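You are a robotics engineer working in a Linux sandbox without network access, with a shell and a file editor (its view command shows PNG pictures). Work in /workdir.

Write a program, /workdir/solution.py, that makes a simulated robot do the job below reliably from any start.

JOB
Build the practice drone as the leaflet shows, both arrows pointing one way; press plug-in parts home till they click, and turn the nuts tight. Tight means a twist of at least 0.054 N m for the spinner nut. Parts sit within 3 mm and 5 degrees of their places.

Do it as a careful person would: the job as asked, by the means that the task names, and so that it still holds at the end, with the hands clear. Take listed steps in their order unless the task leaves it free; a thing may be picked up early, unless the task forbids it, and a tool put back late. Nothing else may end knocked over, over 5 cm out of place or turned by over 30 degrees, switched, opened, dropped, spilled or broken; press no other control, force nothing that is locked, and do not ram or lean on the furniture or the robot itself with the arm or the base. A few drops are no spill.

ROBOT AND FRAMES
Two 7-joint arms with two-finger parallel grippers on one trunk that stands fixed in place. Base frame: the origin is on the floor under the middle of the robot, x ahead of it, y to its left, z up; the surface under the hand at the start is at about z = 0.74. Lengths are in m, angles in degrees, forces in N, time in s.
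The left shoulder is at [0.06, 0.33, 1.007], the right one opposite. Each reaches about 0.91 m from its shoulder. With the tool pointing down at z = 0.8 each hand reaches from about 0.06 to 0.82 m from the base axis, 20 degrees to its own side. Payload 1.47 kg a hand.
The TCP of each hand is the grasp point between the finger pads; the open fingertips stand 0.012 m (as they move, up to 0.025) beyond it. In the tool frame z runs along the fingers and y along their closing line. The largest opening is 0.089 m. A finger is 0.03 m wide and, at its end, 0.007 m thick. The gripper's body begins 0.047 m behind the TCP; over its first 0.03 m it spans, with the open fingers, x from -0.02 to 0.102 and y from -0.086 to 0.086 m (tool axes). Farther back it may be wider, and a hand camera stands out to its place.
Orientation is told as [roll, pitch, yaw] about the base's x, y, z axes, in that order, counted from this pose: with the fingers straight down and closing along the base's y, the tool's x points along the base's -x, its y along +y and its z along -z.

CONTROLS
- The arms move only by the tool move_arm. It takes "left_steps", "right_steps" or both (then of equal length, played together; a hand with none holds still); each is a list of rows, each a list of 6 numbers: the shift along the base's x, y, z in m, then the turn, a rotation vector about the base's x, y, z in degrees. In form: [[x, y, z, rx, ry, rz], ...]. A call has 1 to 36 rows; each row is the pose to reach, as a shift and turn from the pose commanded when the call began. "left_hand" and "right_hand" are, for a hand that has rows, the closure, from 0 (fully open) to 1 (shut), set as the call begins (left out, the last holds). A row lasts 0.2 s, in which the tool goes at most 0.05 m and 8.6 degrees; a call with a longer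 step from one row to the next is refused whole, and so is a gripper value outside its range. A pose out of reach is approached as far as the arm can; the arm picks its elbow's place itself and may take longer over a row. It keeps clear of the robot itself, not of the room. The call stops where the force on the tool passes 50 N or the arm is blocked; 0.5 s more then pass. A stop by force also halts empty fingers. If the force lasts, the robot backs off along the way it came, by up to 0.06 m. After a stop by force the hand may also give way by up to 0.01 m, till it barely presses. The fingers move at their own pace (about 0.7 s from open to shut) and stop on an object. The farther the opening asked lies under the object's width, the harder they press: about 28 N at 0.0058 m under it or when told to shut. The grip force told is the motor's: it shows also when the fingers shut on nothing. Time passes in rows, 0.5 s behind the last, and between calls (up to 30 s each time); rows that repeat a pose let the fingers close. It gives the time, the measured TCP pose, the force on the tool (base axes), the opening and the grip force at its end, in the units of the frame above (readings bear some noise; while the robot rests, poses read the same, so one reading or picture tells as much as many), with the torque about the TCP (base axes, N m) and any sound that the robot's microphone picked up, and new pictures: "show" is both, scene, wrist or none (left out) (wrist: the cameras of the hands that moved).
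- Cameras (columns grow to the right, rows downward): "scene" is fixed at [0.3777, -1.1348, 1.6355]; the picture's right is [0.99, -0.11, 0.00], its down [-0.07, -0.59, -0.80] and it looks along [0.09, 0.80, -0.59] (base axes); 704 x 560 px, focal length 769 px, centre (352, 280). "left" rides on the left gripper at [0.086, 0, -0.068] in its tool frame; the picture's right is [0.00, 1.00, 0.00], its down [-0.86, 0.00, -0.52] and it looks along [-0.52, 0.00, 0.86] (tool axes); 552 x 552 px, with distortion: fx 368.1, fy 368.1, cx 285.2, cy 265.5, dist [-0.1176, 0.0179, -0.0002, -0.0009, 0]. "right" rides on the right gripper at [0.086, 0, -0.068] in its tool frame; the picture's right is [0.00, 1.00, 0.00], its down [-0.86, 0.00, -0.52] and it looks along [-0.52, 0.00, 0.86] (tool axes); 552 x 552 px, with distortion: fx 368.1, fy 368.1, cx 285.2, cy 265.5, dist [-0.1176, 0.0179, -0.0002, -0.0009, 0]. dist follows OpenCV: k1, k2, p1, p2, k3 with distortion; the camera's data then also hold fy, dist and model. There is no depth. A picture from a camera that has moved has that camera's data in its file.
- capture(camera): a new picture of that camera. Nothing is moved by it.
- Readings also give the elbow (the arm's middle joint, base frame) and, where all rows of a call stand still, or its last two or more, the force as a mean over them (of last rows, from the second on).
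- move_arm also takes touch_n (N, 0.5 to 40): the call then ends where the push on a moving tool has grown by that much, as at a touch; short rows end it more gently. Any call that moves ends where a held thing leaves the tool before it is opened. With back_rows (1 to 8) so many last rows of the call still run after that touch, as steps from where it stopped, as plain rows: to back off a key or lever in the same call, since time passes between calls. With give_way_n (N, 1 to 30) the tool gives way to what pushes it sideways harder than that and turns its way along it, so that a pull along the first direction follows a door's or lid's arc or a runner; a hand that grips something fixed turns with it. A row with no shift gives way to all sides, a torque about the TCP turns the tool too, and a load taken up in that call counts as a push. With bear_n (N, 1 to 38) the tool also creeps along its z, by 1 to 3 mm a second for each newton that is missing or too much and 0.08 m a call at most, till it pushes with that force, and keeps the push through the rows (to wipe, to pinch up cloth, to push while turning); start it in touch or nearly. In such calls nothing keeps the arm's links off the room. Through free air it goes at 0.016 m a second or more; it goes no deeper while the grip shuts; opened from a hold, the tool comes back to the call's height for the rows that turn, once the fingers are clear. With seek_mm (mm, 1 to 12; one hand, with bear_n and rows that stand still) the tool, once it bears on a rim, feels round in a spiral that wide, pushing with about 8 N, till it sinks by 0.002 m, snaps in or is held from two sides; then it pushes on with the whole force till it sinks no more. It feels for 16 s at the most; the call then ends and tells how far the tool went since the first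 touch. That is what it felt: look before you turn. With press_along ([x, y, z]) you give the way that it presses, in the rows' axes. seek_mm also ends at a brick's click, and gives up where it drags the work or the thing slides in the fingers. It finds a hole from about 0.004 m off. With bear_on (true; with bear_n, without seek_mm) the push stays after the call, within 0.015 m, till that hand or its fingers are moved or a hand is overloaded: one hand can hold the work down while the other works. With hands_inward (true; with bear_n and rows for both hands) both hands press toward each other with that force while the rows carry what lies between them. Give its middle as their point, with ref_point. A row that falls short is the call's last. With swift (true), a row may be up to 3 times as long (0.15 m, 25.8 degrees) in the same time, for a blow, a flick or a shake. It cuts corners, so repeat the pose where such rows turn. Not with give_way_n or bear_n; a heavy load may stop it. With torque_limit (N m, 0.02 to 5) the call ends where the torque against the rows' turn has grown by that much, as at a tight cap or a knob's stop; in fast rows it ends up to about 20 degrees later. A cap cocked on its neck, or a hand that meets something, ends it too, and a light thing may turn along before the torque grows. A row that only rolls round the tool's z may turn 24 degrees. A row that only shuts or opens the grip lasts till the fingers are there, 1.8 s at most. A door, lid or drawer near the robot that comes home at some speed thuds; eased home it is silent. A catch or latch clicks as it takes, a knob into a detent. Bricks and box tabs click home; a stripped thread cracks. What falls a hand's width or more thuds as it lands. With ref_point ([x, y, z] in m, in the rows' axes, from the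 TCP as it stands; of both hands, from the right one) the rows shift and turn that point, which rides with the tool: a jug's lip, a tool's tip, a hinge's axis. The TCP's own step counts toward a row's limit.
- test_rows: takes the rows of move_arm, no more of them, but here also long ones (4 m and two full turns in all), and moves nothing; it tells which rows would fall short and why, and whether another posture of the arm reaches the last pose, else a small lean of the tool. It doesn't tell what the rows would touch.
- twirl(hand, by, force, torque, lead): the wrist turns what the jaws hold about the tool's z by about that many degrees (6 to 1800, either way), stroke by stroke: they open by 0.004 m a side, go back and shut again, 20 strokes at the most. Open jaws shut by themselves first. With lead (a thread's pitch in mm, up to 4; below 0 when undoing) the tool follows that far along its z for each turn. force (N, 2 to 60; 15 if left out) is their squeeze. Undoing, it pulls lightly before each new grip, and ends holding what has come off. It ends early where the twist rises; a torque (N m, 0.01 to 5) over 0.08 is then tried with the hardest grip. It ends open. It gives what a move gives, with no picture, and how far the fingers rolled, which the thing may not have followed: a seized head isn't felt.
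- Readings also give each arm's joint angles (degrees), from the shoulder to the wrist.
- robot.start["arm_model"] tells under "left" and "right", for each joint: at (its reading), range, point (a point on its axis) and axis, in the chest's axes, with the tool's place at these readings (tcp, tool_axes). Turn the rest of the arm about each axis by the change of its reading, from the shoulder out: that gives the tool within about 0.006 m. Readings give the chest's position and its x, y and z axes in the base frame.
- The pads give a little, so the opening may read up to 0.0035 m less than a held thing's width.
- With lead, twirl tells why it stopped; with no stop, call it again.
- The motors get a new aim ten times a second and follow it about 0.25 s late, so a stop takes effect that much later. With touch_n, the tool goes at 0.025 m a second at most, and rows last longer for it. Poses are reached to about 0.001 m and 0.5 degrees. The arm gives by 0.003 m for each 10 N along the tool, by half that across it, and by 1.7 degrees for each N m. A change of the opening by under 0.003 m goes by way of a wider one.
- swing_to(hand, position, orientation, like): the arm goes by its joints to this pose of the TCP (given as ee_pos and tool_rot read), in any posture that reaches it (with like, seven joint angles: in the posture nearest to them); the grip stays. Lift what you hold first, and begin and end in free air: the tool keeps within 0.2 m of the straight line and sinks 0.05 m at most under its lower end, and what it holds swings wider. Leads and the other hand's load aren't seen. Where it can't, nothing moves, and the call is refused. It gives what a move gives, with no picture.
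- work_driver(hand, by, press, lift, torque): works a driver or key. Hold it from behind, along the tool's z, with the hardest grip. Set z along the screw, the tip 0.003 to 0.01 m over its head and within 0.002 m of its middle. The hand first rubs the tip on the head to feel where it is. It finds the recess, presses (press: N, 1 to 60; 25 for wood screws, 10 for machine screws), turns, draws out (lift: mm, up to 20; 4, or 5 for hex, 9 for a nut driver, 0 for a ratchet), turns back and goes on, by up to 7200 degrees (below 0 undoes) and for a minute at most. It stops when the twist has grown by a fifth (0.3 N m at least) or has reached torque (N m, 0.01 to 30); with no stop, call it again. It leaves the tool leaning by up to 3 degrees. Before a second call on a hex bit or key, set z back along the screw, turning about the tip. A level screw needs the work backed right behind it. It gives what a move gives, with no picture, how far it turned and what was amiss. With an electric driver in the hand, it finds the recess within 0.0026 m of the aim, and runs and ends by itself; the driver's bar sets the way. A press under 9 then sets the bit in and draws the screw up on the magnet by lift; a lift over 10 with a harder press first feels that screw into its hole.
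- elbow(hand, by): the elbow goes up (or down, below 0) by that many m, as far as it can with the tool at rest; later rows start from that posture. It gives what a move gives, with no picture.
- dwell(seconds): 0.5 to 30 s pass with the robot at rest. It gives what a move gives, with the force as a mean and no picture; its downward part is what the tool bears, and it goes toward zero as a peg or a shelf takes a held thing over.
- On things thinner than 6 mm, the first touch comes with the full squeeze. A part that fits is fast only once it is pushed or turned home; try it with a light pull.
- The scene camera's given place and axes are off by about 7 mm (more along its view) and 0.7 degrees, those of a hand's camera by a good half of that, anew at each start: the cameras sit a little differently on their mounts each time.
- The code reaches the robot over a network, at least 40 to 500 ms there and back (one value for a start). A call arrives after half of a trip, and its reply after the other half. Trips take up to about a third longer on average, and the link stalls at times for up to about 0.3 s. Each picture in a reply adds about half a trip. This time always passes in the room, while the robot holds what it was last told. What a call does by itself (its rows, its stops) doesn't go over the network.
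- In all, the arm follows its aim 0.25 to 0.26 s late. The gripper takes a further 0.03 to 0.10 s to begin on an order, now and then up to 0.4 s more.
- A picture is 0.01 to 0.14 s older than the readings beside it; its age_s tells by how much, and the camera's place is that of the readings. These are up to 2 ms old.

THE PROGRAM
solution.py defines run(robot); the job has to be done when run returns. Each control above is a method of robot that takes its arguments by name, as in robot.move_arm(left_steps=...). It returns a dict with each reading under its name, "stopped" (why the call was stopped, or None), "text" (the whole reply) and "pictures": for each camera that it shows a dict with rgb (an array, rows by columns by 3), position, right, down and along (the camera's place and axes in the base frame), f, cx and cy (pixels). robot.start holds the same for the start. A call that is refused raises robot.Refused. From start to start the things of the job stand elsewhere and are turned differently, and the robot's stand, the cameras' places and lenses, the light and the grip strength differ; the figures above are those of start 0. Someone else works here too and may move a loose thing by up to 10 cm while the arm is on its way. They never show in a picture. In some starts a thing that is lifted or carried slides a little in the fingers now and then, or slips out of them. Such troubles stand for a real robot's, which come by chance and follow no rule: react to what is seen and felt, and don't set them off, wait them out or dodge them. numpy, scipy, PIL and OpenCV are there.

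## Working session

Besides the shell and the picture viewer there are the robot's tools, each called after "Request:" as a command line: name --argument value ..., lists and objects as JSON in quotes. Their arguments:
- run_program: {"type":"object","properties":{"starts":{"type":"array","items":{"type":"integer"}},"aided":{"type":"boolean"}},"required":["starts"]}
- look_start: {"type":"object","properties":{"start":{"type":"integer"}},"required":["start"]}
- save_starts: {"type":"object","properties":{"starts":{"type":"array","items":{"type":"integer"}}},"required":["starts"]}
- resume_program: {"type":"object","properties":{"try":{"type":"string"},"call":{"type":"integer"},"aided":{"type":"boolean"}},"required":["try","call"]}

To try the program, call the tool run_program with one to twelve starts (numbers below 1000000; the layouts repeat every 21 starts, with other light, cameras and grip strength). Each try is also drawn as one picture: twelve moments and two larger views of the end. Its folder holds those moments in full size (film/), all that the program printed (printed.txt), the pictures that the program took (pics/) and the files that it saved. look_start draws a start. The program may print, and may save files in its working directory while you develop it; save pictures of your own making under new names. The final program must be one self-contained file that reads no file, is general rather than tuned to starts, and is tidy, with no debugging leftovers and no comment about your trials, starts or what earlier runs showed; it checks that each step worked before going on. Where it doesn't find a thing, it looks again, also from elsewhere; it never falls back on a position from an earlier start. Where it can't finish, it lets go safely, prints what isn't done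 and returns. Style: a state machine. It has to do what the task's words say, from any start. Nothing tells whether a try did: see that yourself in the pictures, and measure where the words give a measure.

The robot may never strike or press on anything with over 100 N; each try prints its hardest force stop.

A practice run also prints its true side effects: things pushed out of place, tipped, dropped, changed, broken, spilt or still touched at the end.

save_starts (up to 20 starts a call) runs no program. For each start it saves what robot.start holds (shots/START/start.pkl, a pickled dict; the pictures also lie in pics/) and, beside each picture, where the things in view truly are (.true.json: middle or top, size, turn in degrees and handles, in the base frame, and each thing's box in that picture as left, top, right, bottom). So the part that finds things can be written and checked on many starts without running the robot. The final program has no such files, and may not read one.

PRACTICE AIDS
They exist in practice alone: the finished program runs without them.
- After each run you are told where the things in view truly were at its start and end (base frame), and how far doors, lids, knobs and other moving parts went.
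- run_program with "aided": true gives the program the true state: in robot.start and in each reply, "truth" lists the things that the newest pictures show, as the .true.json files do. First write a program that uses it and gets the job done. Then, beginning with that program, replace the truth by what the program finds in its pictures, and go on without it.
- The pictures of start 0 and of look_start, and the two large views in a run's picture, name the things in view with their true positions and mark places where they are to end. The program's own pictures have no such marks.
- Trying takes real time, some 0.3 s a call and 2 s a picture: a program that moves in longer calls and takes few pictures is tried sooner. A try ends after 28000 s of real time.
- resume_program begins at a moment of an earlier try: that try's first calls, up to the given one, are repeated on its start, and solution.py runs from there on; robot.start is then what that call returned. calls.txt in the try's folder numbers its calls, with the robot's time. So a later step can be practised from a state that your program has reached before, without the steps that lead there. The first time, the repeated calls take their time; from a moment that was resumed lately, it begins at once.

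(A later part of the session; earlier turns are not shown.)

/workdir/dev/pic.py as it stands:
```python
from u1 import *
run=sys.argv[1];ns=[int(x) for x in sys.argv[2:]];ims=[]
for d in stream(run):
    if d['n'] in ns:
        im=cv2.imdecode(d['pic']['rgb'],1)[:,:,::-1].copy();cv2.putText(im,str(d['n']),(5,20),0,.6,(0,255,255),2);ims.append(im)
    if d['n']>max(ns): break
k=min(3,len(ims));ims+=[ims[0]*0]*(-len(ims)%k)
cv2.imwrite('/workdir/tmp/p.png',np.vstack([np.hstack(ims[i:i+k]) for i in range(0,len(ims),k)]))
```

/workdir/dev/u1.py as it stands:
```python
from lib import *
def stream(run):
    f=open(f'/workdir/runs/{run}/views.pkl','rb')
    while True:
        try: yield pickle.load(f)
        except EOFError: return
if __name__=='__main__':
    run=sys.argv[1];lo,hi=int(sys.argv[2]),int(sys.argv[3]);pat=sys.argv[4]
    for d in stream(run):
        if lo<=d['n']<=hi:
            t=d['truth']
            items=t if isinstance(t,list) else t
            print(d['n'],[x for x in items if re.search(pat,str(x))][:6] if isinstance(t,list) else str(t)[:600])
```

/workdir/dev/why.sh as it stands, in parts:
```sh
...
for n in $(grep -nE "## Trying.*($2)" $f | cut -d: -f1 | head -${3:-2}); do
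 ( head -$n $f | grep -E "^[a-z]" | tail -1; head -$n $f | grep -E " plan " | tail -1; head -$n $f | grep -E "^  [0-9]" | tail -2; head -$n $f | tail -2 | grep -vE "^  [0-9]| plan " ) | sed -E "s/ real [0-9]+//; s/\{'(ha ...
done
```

Request:
run_program --starts '[21,22,24,28,29,53,33,41]' --aided true

```text
start 21: the program ran to its end; ended at 3824 s after 1418 calls; force stops 0; side effects: none; picture: runs/026_start21/film.png
truly, at the start (base frame, m): practice drone frame middle [0.551, 0.032, 0.761], turned 179.0 degrees; black propeller middle [0.612, 0.5, 0.761], turned 15.0 degrees; orange propeller middle [0.639, 0.395, 0.761], turned 15.0 degrees; black propeller middle [0.626, 0.448, 0.761], turned 15.0 degrees; orange propeller middle [0.653, 0.343, 0.761], turned 15.0 degrees; red motor middle [0.35, 0.47, 0.763], turned -163.0 degrees; green motor middle [0.46, 0.542, 0.763], turned -59.0 degrees; blue motor middle [0.602, 0.261, 0.763], turned -10.0 degrees; yellow motor middle [0.399, 0.606, 0.763], turned -96.0 degrees; spinner nut middle [0.392, -0.101, 0.751], turned 153.0 degrees; spinner nut middle [0.401, 0.048, 0.751], turned -93.0 degrees; spinner nut middle [0.365, -0.371, 0.751], turned -77.0 degrees; spinner nut middle [0.475, -0.283, 0.759], turned 132.0 degrees; flight controller middle [0.409, -0.439, 0.749], turned -69.0 degrees; white canopy middle [0.736, -0.418, 0.753], turned -136.0 degrees; flight battery middle [0.604, -0.191, 0.752], turned 95.0 degrees
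truly, at the end (base frame, m): practice drone frame middle [0.552, 0.031, 0.761], turned 177.0 degrees; black propeller middle [0.452, 0.141, 0.805], turned -6.0 degrees; orange propeller middle [0.663, 0.132, 0.805], turned 153.0 degrees; black propeller middle [0.653, -0.08, 0.805], turned -1.0 degrees; orange propeller middle [0.441, -0.071, 0.806], turned 4.0 degrees; red motor middle [0.653, -0.08, 0.794], turned 59.0 degrees; green motor middle [0.441, -0.07, 0.795], turned -123.0 degrees; blue motor middle [0.452, 0.142, 0.794], turned -3.0 degrees; yellow motor middle [0.663, 0.132, 0.794], turned 1.0 degrees; spinner nut middle [0.441, -0.07, 0.822], turned 169.0 degrees; spinner nut middle [0.452, 0.142, 0.821], turned -62.0 degrees; spinner nut middle [0.653, -0.08, 0.821], turned -33.0 degrees; spinner nut middle [0.663, 0.132, 0.821], turned -53.0 degrees; white canopy middle [0.55, -0.016, 0.783], turned -3.0 degrees; flight battery middle [0.554, 0.061, 0.782], turned 176.0 degrees; antenna mast middle [0.556, 0.117, 0.802], turned -80.0 degrees
moved moved D battery: ok
D red motor: one ok
TUG blue motor []: ok
D black propeller: ok
D black propeller: ok
D spinner nut: ok
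D spinner nut: ok
D rotor yellow: someth someth someth someth ok
The drone is built.
done 14/16 sim 3824.4 real 3745

start 22: the program ran to its end; ended at 2528 s after 872 calls; force stops 1, the hardest at 50 N; side effects: none; picture: runs/026_start22/film.png
truly, at the start (base frame, m): practice drone frame middle [0.615, 0.173, 0.761], turned -128.0 degrees; black propeller middle [0.575, 0.578, 0.761], turned 18.0 degrees; orange propeller middle [0.609, 0.476, 0.761], turned 18.0 degrees; black propeller middle [0.592, 0.527, 0.761], turned 18.0 degrees; orange propeller middle [0.626, 0.425, 0.761], turned 18.0 degrees; red motor middle [0.533, 0.65, 0.763], turned 71.0 degrees; green motor middle [0.366, 0.51, 0.763], turned -134.0 degrees; blue motor middle [0.406, 0.294, 0.763], turned -143.0 degrees; yellow motor middle [0.474, 0.381, 0.763], turned -74.0 degrees; spinner nut middle [0.672, -0.144, 0.751], turned -83.0 degrees; spinner nut middle [0.37, -0.203, 0.759], turned 108.0 degrees; spinner nut middle [0.718, -0.364, 0.751], turned 74.0 degrees; spinner nut middle [0.575, -0.317, 0.751], turned -26.0 degrees; flight controller middle [0.397, 0.02, 0.749], turned -35.0 degrees; white canopy middle [0.622, -0.252, 0.753], turned 11.0 degrees; flight battery middle [0.593, -0.107, 0.752], turned -151.0 degrees
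truly, at the end (base frame, m): practice drone frame middle [0.511, 0.039, 0.761], turned -127.0 degrees; black propeller middle [0.659, 0.06, 0.805], turned 58.0 degrees; orange propeller middle [0.491, 0.188, 0.805], turned -6.0 degrees; black propeller middle [0.363, 0.019, 0.805], turned -140.0 degrees; orange propeller middle [0.531, -0.11, 0.805], turned 59.0 degrees; red motor middle [0.659, 0.06, 0.794], turned -6.0 degrees; green motor middle [0.531, -0.109, 0.794], turned 175.0 degrees; blue motor middle [0.362, 0.019, 0.794], turned 173.0 degrees; yellow motor middle [0.49, 0.188, 0.794], turned 177.0 degrees; spinner nut middle [0.362, 0.019, 0.821], turned -72.0 degrees; spinner nut middle [0.659, 0.06, 0.821], turned 155.0 degrees; spinner nut middle [0.531, -0.109, 0.821], turned 100.0 degrees; spinner nut middle [0.49, 0.188, 0.821], turned -28.0 degrees; white canopy middle [0.548, 0.011, 0.783], turned 53.0 degrees; flight battery middle [0.487, 0.058, 0.782], turned -127.0 degrees; antenna mast middle [0.442, 0.091, 0.802], turned -119.0 degrees
D yellow motor: ok
D black propeller: propel ok
one D spinner nut: ok
D rotor yellow: ok
The drone is built.
done 14/16 sim 2528.1 real 2624

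start 24: the program ran to its end; ended at 3599 s after 1520 calls; force stops 0; side effects: none; picture: runs/026_start24/film.png
truly, at the start (base frame, m): practice drone frame middle [0.665, -0.019, 0.761], turned -98.0 degrees; black propeller middle [0.721, 0.326, 0.761], turned -27.0 degrees; orange propeller middle [0.673, 0.229, 0.761], turned -27.0 degrees; black propeller middle [0.697, 0.277, 0.761], turned -27.0 degrees; orange propeller middle [0.649, 0.181, 0.761], turned -27.0 degrees; red motor middle [0.407, 0.252, 0.763], turned -31.0 degrees; green motor middle [0.545, 0.294, 0.763], turned 86.0 degrees; blue motor middle [0.427, 0.398, 0.763], turned -55.0 degrees; yellow motor middle [0.715, 0.489, 0.763], turned 134.0 degrees; spinner nut middle [0.707, -0.191, 0.751], turned 43.0 degrees; spinner nut middle [0.445, -0.155, 0.751], turned -4.0 degrees; spinner nut middle [0.398, -0.295, 0.751], turned 53.0 degrees; spinner nut middle [0.438, -0.529, 0.751], turned 104.0 degrees; flight controller middle [0.667, -0.374, 0.749], turned -54.0 degrees; white canopy middle [0.606, -0.222, 0.753], turned -106.0 degrees; flight battery middle [0.752, -0.248, 0.752], turned -97.0 degrees
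truly, at the end (base frame, m): practice drone frame middle [0.539, -0.004, 0.761], turned -109.0 degrees; black propeller middle [0.72, 0.03, 0.753], turned 4.0 degrees; orange propeller middle [0.605, -0.138, 0.781], turned -105.0 degrees; black propeller middle [0.405, -0.07, 0.805], turned -106.0 degrees; orange propeller middle [0.637, -0.161, 0.745], turned 82.0 degrees; red motor middle [0.719, 0.041, 0.754], turned -176.0 degrees; green motor middle [0.674, -0.148, 0.754], turned -150.0 degrees; blue motor middle [0.404, -0.07, 0.794], turned -108.0 degrees; yellow motor middle [0.473, 0.131, 0.794], turned 72.0 degrees; spinner nut middle [0.643, -0.251, 0.751], turned 43.0 degrees; spinner nut middle [0.502, -0.221, 0.751], turned -4.0 degrees; spinner nut middle [0.665, 0.067, 0.789], turned -97.0 degrees; spinner nut middle [0.438, -0.529, 0.751], turned 104.0 degrees; white canopy middle [0.583, -0.019, 0.783], turned -109.0 degrees; flight battery middle [0.51, 0.006, 0.783], turned -110.0 degrees; antenna mast middle [0.457, 0.024, 0.802], turned 102.0 degrees
TUG flight controller []: ok
one TUG yellow motor []: ok
D antenna mast: ok
D black propeller: ok
home D orange propeller: place propel place moved propel FAIL 814
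propel propel propel moved propel propel propel FAIL 1052
shaft part part part part part part FAIL 1519
done 10/16 sim 3598.8 real 2939

start 28: the program ran to its end; ended at 2823 s after 989 calls; force stops 1, the hardest at 50 N; side effects: none; picture: runs/026_start28/film.png
truly, at the start (base frame, m): practice drone frame middle [0.624, 0.086, 0.761], turned -91.0 degrees; black propeller middle [0.714, 0.474, 0.761], turned -5.0 degrees; orange propeller middle [0.705, 0.366, 0.761], turned -5.0 degrees; black propeller middle [0.71, 0.42, 0.761], turned -5.0 degrees; orange propeller middle [0.701, 0.312, 0.761], turned -5.0 degrees; red motor middle [0.456, 0.118, 0.763], turned -166.0 degrees; green motor middle [0.56, 0.26, 0.763], turned -31.0 degrees; blue motor middle [0.56, 0.349, 0.763], turned 52.0 degrees; yellow motor middle [0.436, 0.582, 0.763], turned -162.0 degrees; spinner nut middle [0.62, -0.263, 0.751], turned 165.0 degrees; spinner nut middle [0.447, 0.022, 0.751], turned 121.0 degrees; spinner nut middle [0.516, -0.252, 0.759], turned 136.0 degrees; spinner nut middle [0.513, -0.076, 0.751], turned 106.0 degrees; flight controller middle [0.557, -0.221, 0.757], turned -77.0 degrees; white canopy middle [0.768, -0.286, 0.753], turned 35.0 degrees; flight battery middle [0.77, -0.112, 0.752], turned -127.0 degrees
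truly, at the end (base frame, m): practice drone frame middle [0.566, 0.071, 0.761], turned -91.0 degrees; black propeller middle [0.673, 0.176, 0.805], turned 95.0 degrees; orange propeller middle [0.461, 0.179, 0.805], turned -90.0 degrees; black propeller middle [0.458, -0.033, 0.805], turned -97.0 degrees; orange propeller middle [0.67, -0.036, 0.805], turned 106.0 degrees; red motor middle [0.673, 0.176, 0.794], turned -151.0 degrees; green motor middle [0.67, -0.036, 0.794], turned -29.0 degrees; blue motor middle [0.458, -0.033, 0.794], turned 30.0 degrees; yellow motor middle [0.461, 0.179, 0.794], turned 150.0 degrees; spinner nut middle [0.67, -0.036, 0.821], turned -165.0 degrees; spinner nut middle [0.461, 0.179, 0.821], turned 136.0 degrees; spinner nut middle [0.458, -0.033, 0.821], turned 119.0 degrees; spinner nut middle [0.673, 0.176, 0.821], turned -4.0 degrees; white canopy middle [0.613, 0.071, 0.783], turned 89.0 degrees; flight battery middle [0.536, 0.072, 0.782], turned -90.0 degrees; antenna mast middle [0.48, 0.073, 0.802], turned 73.0 degrees
D flight controller: ok
TUG battery []: ok
TUG blue motor []: ok
D black propeller: ok
D spinner nut: ok
D rotor yellow: ok
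The drone is built.
done 14/16 sim 2822.5 real 2887

start 29: the program ran to its end; ended at 4601 s after 1510 calls; force stops 0; side effects: none; picture: runs/026_start29/film.png
truly, at the start (base frame, m): practice drone frame middle [0.563, 0.099, 0.761], turned -82.0 degrees; black propeller middle [0.664, 0.46, 0.761], turned 7.0 degrees; orange propeller middle [0.677, 0.353, 0.761], turned 7.0 degrees; black propeller middle [0.671, 0.406, 0.761], turned 7.0 degrees; orange propeller middle [0.683, 0.299, 0.761], turned 7.0 degrees; red motor middle [0.39, 0.098, 0.763], turned 21.0 degrees; green motor middle [0.721, 0.548, 0.763], turned 20.0 degrees; blue motor middle [0.449, 0.394, 0.771], turned -124.0 degrees; yellow motor middle [0.384, 0.163, 0.763], turned 143.0 degrees; spinner nut middle [0.516, -0.128, 0.751], turned 74.0 degrees; spinner nut middle [0.621, -0.262, 0.751], turned 25.0 degrees; spinner nut middle [0.439, -0.281, 0.759], turned 61.0 degrees; spinner nut middle [0.501, -0.075, 0.751], turned -130.0 degrees; flight controller middle [0.481, -0.478, 0.749], turned 151.0 degrees; white canopy middle [0.721, -0.187, 0.753], turned -160.0 degrees; flight battery middle [0.785, -0.089, 0.752], turned -149.0 degrees
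truly, at the end (base frame, m): practice drone frame middle [0.528, 0.084, 0.761], turned -90.0 degrees; black propeller middle [0.635, 0.189, 0.805], turned -99.0 degrees; orange propeller middle [0.424, 0.19, 0.805], turned -91.0 degrees; black propeller middle [0.421, -0.021, 0.805], turned -95.0 degrees; orange propeller middle [0.565, -0.163, 0.774], turned -176.0 degrees; red motor middle [0.635, 0.189, 0.794], turned 30.0 degrees; green motor middle [0.565, -0.163, 0.763], turned 91.0 degrees; blue motor middle [0.421, -0.021, 0.794], turned 151.0 degrees; yellow motor middle [0.423, 0.191, 0.794], turned 150.0 degrees; spinner nut middle [0.423, 0.191, 0.821], turned 106.0 degrees; spinner nut middle [0.565, -0.163, 0.79], turned 135.0 degrees; spinner nut middle [0.421, -0.021, 0.821], turned -133.0 degrees; spinner nut middle [0.635, 0.189, 0.821], turned -91.0 degrees; white canopy middle [0.575, 0.083, 0.783], turned -91.0 degrees; flight battery middle [0.498, 0.084, 0.782], turned 89.0 degrees; antenna mast middle [0.442, 0.084, 0.802], turned -86.0 degrees
D canopy: TUG canopy []: ok
TUG battery []: ok
D blue motor: TUG blue motor []: ok
D orange propeller: ok
D spinner nut: ok
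moved moved D rotor green: FAIL 1191
was was part was part was part FAIL 1509
done 13/16 sim 4598.0 real 4437

start 53: the program ran to its end; ended at 3672 s after 1592 calls; force stops 0; side effects: tq motor red on the floor; picture: runs/026_start53/film.png
truly, at the start (base frame, m): practice drone frame middle [0.71, 0.1, 0.761], turned 130.0 degrees; black propeller middle [0.7, 0.507, 0.761], turned 17.0 degrees; orange propeller middle [0.732, 0.404, 0.761], turned 17.0 degrees; black propeller middle [0.716, 0.455, 0.761], turned 17.0 degrees; orange propeller middle [0.747, 0.352, 0.761], turned 17.0 degrees; red motor middle [0.602, 0.369, 0.763], turned 38.0 degrees; green motor middle [0.58, 0.592, 0.763], turned 97.0 degrees; blue motor middle [0.505, 0.087, 0.763], turned -82.0 degrees; yellow motor middle [0.455, 0.368, 0.763], turned 150.0 degrees; spinner nut middle [0.559, -0.373, 0.751], turned 46.0 degrees; spinner nut middle [0.501, -0.384, 0.751], turned 23.0 degrees; spinner nut middle [0.502, 0.021, 0.751], turned 9.0 degrees; spinner nut middle [0.464, -0.052, 0.751], turned -108.0 degrees; flight controller middle [0.514, -0.22, 0.757], turned -139.0 degrees; white canopy middle [0.676, -0.238, 0.753], turned -136.0 degrees; flight battery middle [0.757, -0.145, 0.752], turned -179.0 degrees
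truly, at the end (base frame, m): practice drone frame middle [0.57, -0.05, 0.761], turned 90.0 degrees; black propeller middle [0.677, 0.054, 0.805], turned -91.0 degrees; orange propeller middle [0.464, 0.056, 0.805], turned -90.0 degrees; black propeller middle [0.716, 0.455, 0.761], turned 22.0 degrees; orange propeller middle [0.555, 0.075, 0.749], turned 68.0 degrees; red motor middle [0.043, 0.26, 0.014], turned -109.0 degrees; green motor middle [0.465, 0.057, 0.794], turned -91.0 degrees; blue motor middle [0.677, 0.055, 0.794], turned -91.0 degrees; spinner nut middle [0.559, -0.373, 0.751], turned 46.0 degrees; spinner nut middle [0.501, -0.384, 0.751], turned 23.0 degrees; spinner nut middle [0.592, 0.231, 0.751], turned 38.0 degrees; spinner nut middle [0.513, -0.448, 0.751], turned -48.0 degrees; white canopy middle [0.523, -0.05, 0.783], turned -90.0 degrees; flight battery middle [0.6, -0.05, 0.783], turned 89.0 degrees; antenna mast middle [0.656, -0.051, 0.802], turned -85.0 degrees; small parts holder middle [0.555, -0.235, 0.75], turned -90.0 degrees
moved was D red motor: sight sight sight sight sight sight FAIL 743
one TUG blue motor []: ok
one moved moved moved moved D orange propeller: was was was was was was FAIL 1592
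done 9/16 sim 3671.5 real 3133

start 33: the program ran to its end; ended at 3209 s after 1233 calls; force stops 0; side effects: tq prop on the floor; picture: runs/026_start33/film.png
truly, at the start (base frame, m): practice drone frame middle [0.535, 0.001, 0.761], turned -85.0 degrees; black propeller middle [0.602, 0.414, 0.761], turned -1.0 degrees; orange propeller middle [0.601, 0.306, 0.761], turned -1.0 degrees; black propeller middle [0.602, 0.36, 0.761], turned -1.0 degrees; orange propeller middle [0.6, 0.252, 0.761], turned -1.0 degrees; red motor middle [0.514, 0.509, 0.763], turned 95.0 degrees; green motor middle [0.446, 0.175, 0.763], turned -2.0 degrees; blue motor middle [0.604, 0.184, 0.763], turned -107.0 degrees; yellow motor middle [0.76, 0.39, 0.763], turned -2.0 degrees; spinner nut middle [0.363, -0.462, 0.751], turned -135.0 degrees; spinner nut middle [0.362, -0.302, 0.751], turned 101.0 degrees; spinner nut middle [0.351, -0.07, 0.751], turned -79.0 degrees; spinner nut middle [0.533, -0.182, 0.751], turned 24.0 degrees; flight controller middle [0.355, -0.237, 0.749], turned -63.0 degrees; white canopy middle [0.651, -0.468, 0.753], turned 156.0 degrees; flight battery middle [0.664, -0.189, 0.752], turned 93.0 degrees
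truly, at the end (base frame, m): practice drone frame middle [0.475, 0.001, 0.761], turned -85.0 degrees; black propeller middle [0.682, 0.084, 0.753], turned -72.0 degrees; orange propeller middle [0.36, 0.098, 0.805], turned -87.0 degrees; orange propeller middle [0.589, -0.095, 0.805], turned 95.0 degrees; red motor middle [0.672, 0.08, 0.754], turned 108.0 degrees; green motor middle [0.589, -0.095, 0.794], turned -25.0 degrees; blue motor middle [0.378, -0.114, 0.794], turned -145.0 degrees; yellow motor middle [0.36, 0.098, 0.794], turned -23.0 degrees; spinner nut middle [0.589, -0.095, 0.821], turned -52.0 degrees; spinner nut middle [0.36, 0.098, 0.821], turned 156.0 degrees; spinner nut middle [0.351, -0.07, 0.751], turned -79.0 degrees; spinner nut middle [0.697, 0.089, 0.754], turned 108.0 degrees; white canopy middle [0.522, 0.005, 0.783], turned 95.0 degrees; flight battery middle [0.445, -0.002, 0.782], turned 94.0 degrees; antenna mast middle [0.389, -0.006, 0.802], turned -126.0 degrees; motor holder middle [0.425, 0.335, 0.748], turned -90.0 degrees
D flight controller: ok
moved moved TUG antenna mast []: ok
D black propeller: propel was sight sight sight sight FAIL 814
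D spinner nut: ok
D rotor red: rotor rotor rotor rotor rotor rotor rotor FAIL 1223
The drone is built.
done 11/16 sim 3208.6 real 3163

start 41: the program ran to its end; ended at 4037 s after 1474 calls; force stops 0; side effects: none; picture: runs/026_start41/film.png
truly, at the start (base frame, m): practice drone frame middle [0.653, 0.105, 0.761], turned -175.0 degrees; black propeller middle [0.779, 0.453, 0.761], turned -25.0 degrees; orange propeller middle [0.733, 0.355, 0.761], turned -25.0 degrees; black propeller middle [0.756, 0.404, 0.761], turned -25.0 degrees; orange propeller middle [0.711, 0.306, 0.761], turned -25.0 degrees; red motor middle [0.566, 0.607, 0.763], turned 124.0 degrees; green motor middle [0.399, 0.523, 0.763], turned 177.0 degrees; blue motor middle [0.458, 0.245, 0.763], turned -63.0 degrees; yellow motor middle [0.562, 0.338, 0.763], turned -3.0 degrees; spinner nut middle [0.454, 0.002, 0.751], turned 171.0 degrees; spinner nut middle [0.478, 0.093, 0.751], turned -17.0 degrees; spinner nut middle [0.656, -0.054, 0.751], turned 43.0 degrees; spinner nut middle [0.491, -0.042, 0.751], turned 35.0 degrees; flight controller middle [0.711, -0.064, 0.749], turned 171.0 degrees; white canopy middle [0.8, -0.238, 0.753], turned -125.0 degrees; flight battery middle [0.662, -0.152, 0.752], turned 79.0 degrees
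truly, at the end (base frame, m): practice drone frame middle [0.531, 0.043, 0.761], turned 175.0 degrees; black propeller middle [0.628, -0.07, 0.805], turned -7.0 degrees; orange propeller middle [0.645, 0.141, 0.805], turned 52.0 degrees; black propeller middle [0.435, 0.157, 0.805], turned -2.0 degrees; orange propeller middle [0.418, -0.054, 0.805], turned -11.0 degrees; red motor middle [0.628, -0.071, 0.794], turned 55.0 degrees; green motor middle [0.417, -0.054, 0.794], turned 116.0 degrees; blue motor middle [0.434, 0.157, 0.794], turned -63.0 degrees; yellow motor middle [0.645, 0.141, 0.794], turned 53.0 degrees; spinner nut middle [0.628, -0.071, 0.821], turned -117.0 degrees; spinner nut middle [0.434, 0.157, 0.821], turned 41.0 degrees; spinner nut middle [0.417, -0.054, 0.821], turned 75.0 degrees; spinner nut middle [0.645, 0.141, 0.821], turned 102.0 degrees; white canopy middle [0.527, -0.003, 0.783], turned -4.0 degrees; flight battery middle [0.534, 0.073, 0.782], turned 175.0 degrees; antenna mast middle [0.538, 0.129, 0.802], turned 52.0 degrees
D flight controller: ok
TUG canopy []: ok
moved TUG battery []: ok
one D black propeller: propel moved propel one ok
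D black propeller: ok
D orange propeller: propel ok
D spinner nut: ok
D spinner nut: nut ok
D rotor yellow: ok
The drone is built.
done 14/16 sim 4037.2 real 3859
```

```bash
cd /workdir; for r in 21 22 24 28 29 53 33 41; do echo "== $r"; grep -E "^## " runs/026_start$r/trace.txt | grep -vE "Fitted|dropped|DROP|## D |TUG" | sed -E "s/## (Trying again: )?//; s/; the comm.*//" | uniq -c | head -14 | awk '{$1=$1};1' | cut -c1-80 | paste -sd'|' ; done
```

```text
== 21
2 the battery has moved|1 stopped in row 2 (right hand): the held thing left the tool|4 the fingers met something|1 The drone is built.|1 done 14/16 sim 3824.4 real 3745
== 22
1 there is no way to move the black propeller|1 stopped in row 15 (left hand): the held thing left the tool|1 The drone is built.|1 done 14/16 sim 2528.1 real 2624
== 24
1 stopped in row 2 (right hand): the held thing left the tool|1 the orange propeller did not go home|1 the orange propeller is not in its place|1 there is no way to move the orange propeller|1 the orange propeller is not in its place|1 the orange propeller has moved|1 there is no way to move the orange propeller|1 FAIL there is no way to move the orange propeller|3 there is no way to move the orange propeller|1 it found no way there; nothing moved|3 there is no way to move the orange propeller|1 FAIL there is no way to move the orange propeller|1 the nut has left its shaft|6 the fingers did not close on the part
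== 28
1 The drone is built.|1 done 14/16 sim 2822.5 real 2887
== 29
2 the spinner nut has moved|1 FAIL the green rotor can't be brought to its place|2 the spinner nut is not where it was|1 the fingers did not close on the part|1 the spinner nut is not where it was|1 the fingers did not close on the part|1 the spinner nut is not where it was|1 the fingers did not close on the part|1 FAIL it found no way there; nothing moved|1 done 13/16 sim 4598.0 real 4437
== 53
1 the canopy has moved|1 the canopy is not where it was|6 the red motor is not in sight|1 FAIL the red motor is not in sight|1 stopped in row 15 (left hand): the held thing left the tool|1 stopped in row 20 (right hand): the held thing left the tool|4 the black propeller has moved|6 the orange propeller is not where it was|1 FAIL the orange propeller is not where it was|1 done 9/16 sim 3671.5 real 3133
== 33
2 the battery has moved|1 there is no way to move the black propeller|1 the black propeller is not where it was|4 the black propeller is not in sight|1 FAIL the black propeller is not in sight|7 there is no way to move the red rotor|1 FAIL there is no way to move the red rotor|1 The drone is built.|1 done 11/16 sim 3208.6 real 3163
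== 41
1 row 1 steps farther than a row can; nothing moved|1 stopped in row 8 (left hand): the held thing left the tool|1 there is no way to move the black propeller|1 the black propeller has moved|1 there is no way to move the black propeller|1 stopped in row 14 (right hand): the held thing left the tool|1 there is no way to move the orange propeller|1 there is no way to move the spinner nut|1 The drone is built.|1 done 14/16 sim 4037.2 real 3859
```

```bash
cd /workdir && cat > dev/ctx.sh <<'E'
#!/bin/bash
# ctx.sh run regex before after [nth]
f=/workdir/runs/$1/trace.txt; n=$(grep -nE "$2" $f | sed -n "${5:-1}p" | cut -d: -f1)
sed -n "$((n>$3*3?n-$3*3:1)),${n}p" $f | grep -v as_sunk | tail -$3 > /tmp/ctx.txt; tail -n +$((n+1)) $f | grep -v as_sunk | head -$4 >> /tmp/ctx.txt
sed -E "s/ real [0-9]+//; s/J=\[[^]]*\]//; s/\{'(hand|show)[^}]*\}//; s/  +/ /g; s/the force on the tool changed by as much as was asked/TOUCH/; s/^ ([0-9]+) [0-9.]+ /\1 /; s/, 'torque': 0.08, 'lead': 0.8//" /tmp/ctx.txt | cut -c1-${W:-170}
E
chmod +x dev/ctx.sh; dev/ctx.sh 026_start24 "did not go home" 22 3
```

```text
536 l move_10 [645.2 178. 131.7] y-26.9 t24.6 F[ 0.7 0.7 -0.7] w15.8 
537 l move_20 [665. -99.3 130.7] y-95.7 t25.1 F[0.8 0.4 0.6] w15.6 ['pop'] 
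538 l move_3 [ 665. -108.6 131.6] y-98.3 t25.2 F[0.5 0.7 0.1] w15.6 
539 l move_3 [ 665.3 -108.4 122.9] y-98.2 t25.2 F[ 0. -0.4 0.7] w15.6 
line_up [orange propeller]
540 l move_1 [ 665.3 -108.5 123.7] y-98.3 t25.2 F[ 0.8 -0.4 0.7] w15.6 
 fit/<genexpr> 0.09 n241 d[0. 0. 0.4][0. 0. 0.]
 fit/<genexpr> 0.13 n239 d[ 0. 0. -0.2][0. 0. 0.]
 fit/<genexpr> 0.15 n237 d[0. 0. 1.3][0. 0. 0.]
 fit/<genexpr> 0.13 n238 d[0. 0. 2.9][0. 0. 0.]
 fit/<genexpr> 0.10 n238 d[0. 0. 3.5][0. 0. 0.]
 fit/<genexpr> 0.05 n240 d[0. 0. 0.][0. 0. 0.]
 fit/<genexpr> 0.06 n239 d[ 0. 0. -0.1][0. 0. 0.]
 fit/track_frame 0.66 n47 d[0.2 0.1 0. ][0. 0. 0.2]
insert [orange propeller]
541 l move_4 [ 665. -106.5 112.3] y-98.1 t24.9 F[ 0.3 -0.4 0. ] w15.6 
542 l move_15 {'touch_n': 3} [ 665.1 -107.2 109.5] y-98.1 t24.9 F[-0.4 -0.5 0.5] w15.6 TOUCH 
press_home [orange propeller]
543 l move_3 {'bear_n': 12, 'seek_mm': 3} [ 664.5 -109.3 101.4] y-98.3 t24.9 F[0.1 0.1 1.3] w15.6 it sank and bears again, or is held from two sides {'the left tool went 
544 l move_33 {'bear_n': 12} [ 665. -109.4 100.9] y-98.6 t25.2 F[-5.7 4.3 12.8] w15.6 
545 l move_8 [ 665.2 -109.9 123.5] y-98.6 t24.9 F[ 0.3 -0.3 -0.6] w15.6 ['pop'] 
## Trying again: the orange propeller did not go home
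recover [orange propeller]
546 l move_1 [ 665.1 -110. 123.3] y-98.6 t24.9 F[-0.6 -0.5 -0.8] w15.6 
put_back [orange propeller]
```

```bash
cd /workdir && sed -i 's/grep -v as_sunk/grep -v genexpr/g' dev/ctx.sh && dev/ctx.sh 026_start24 "^  536 " 20 0; grep -A2 -E "^  535 " runs/026_start24/trace.txt | tail -2; cd dev; python pic.py 026_start24 533 535 540
```

```text
524 l move_5 [639.3 144.1 129.7] y75.5 t30.9 F[-0.3 1.1 -0.2] w88.9 
525 l move_1 [639.4 144.1 129.7] y75.5 t30.9 F[ 0. -0.6 0.1] w88.9 
 fit/track_frame 0.81 n430 d[-0.3 0.4 0. ][0. 0. 0.2]
 find orange propeller: ['0.88 [646.5 176.6 16. ] y153.4 t0.0']
 plan fit direct=True left cost 57 lean 25 w16 from [646.5 176.6 16. ] y153.4 t0.0 to [ 665.1 -109.7 60.5] y81.9 t0.0 0.1s
grasp [orange propeller]
526 l move_20 [645.6 174.6 94.5] y-22.4 t25.4 F[-0.1 0. -0.7] w27.5 
527 l move_4 [645.1 176.3 91.7] y-26.4 t25.2 F[ 0.3 -0.1 0.3] w27.5 
528 l move_7 {'touch_n': 8, 'hand': 0.68} [646.3 176.4 69.3] y-26.4 t25.2 F[ 0.4 -0.1 0.7] w27.5 
529 l move_1 [646.2 176.4 69.4] y-26.4 t25.2 F[-0.4 0.1 0.2] w27.5 
 fit/grasp 0.97 n185 d[ 0.2 -0.4 0. ][0. 0. 0.]
530 l move_1 [645.3 176.8 69.2] y-27.0 t24.7 F[ 0.3 -0.2 0.8] w27.5 
531 l move_8 {'touch_n': 5} [644.6 176.4 46.6] y-26.9 t24.7 F[ 0.5 -0.4 0.7] w27.5 
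532 l move_4 [644.5 176.4 46.5] y-26.9 t24.7 F[ 0.5 -0.5 0.9] w15.8 
533 l move_1 [644.5 176.4 46.5] y-26.9 t24.7 F[ 0.2 -0.1 0.1] w15.8 
 fit/grasp 0.91 n192 d[ 1.4 -0.5 0. ][-0. -0. 0.2]
534 l move_8 [645.3 176.8 77.7] y-26.9 t24.7 F[-0.4 0.4 -0.3] w15.8 
carry [orange propeller]
535 l move_1 [645.2 176.7 77.4] y-26.9 t24.7 F[ 0.4 0.2 -0.6] w15.8 
536 l move_10 [645.2 178. 131.7] y-26.9 t24.6 F[ 0.7 0.7 -0.7] w15.8 
     fit/<genexpr> 0.80 n241 d[ 0.  0. -0.][0. 0. 0.]
     fit/<genexpr> 0.80 n241 d[0. 0. 2.][0. 0. 0.]
```

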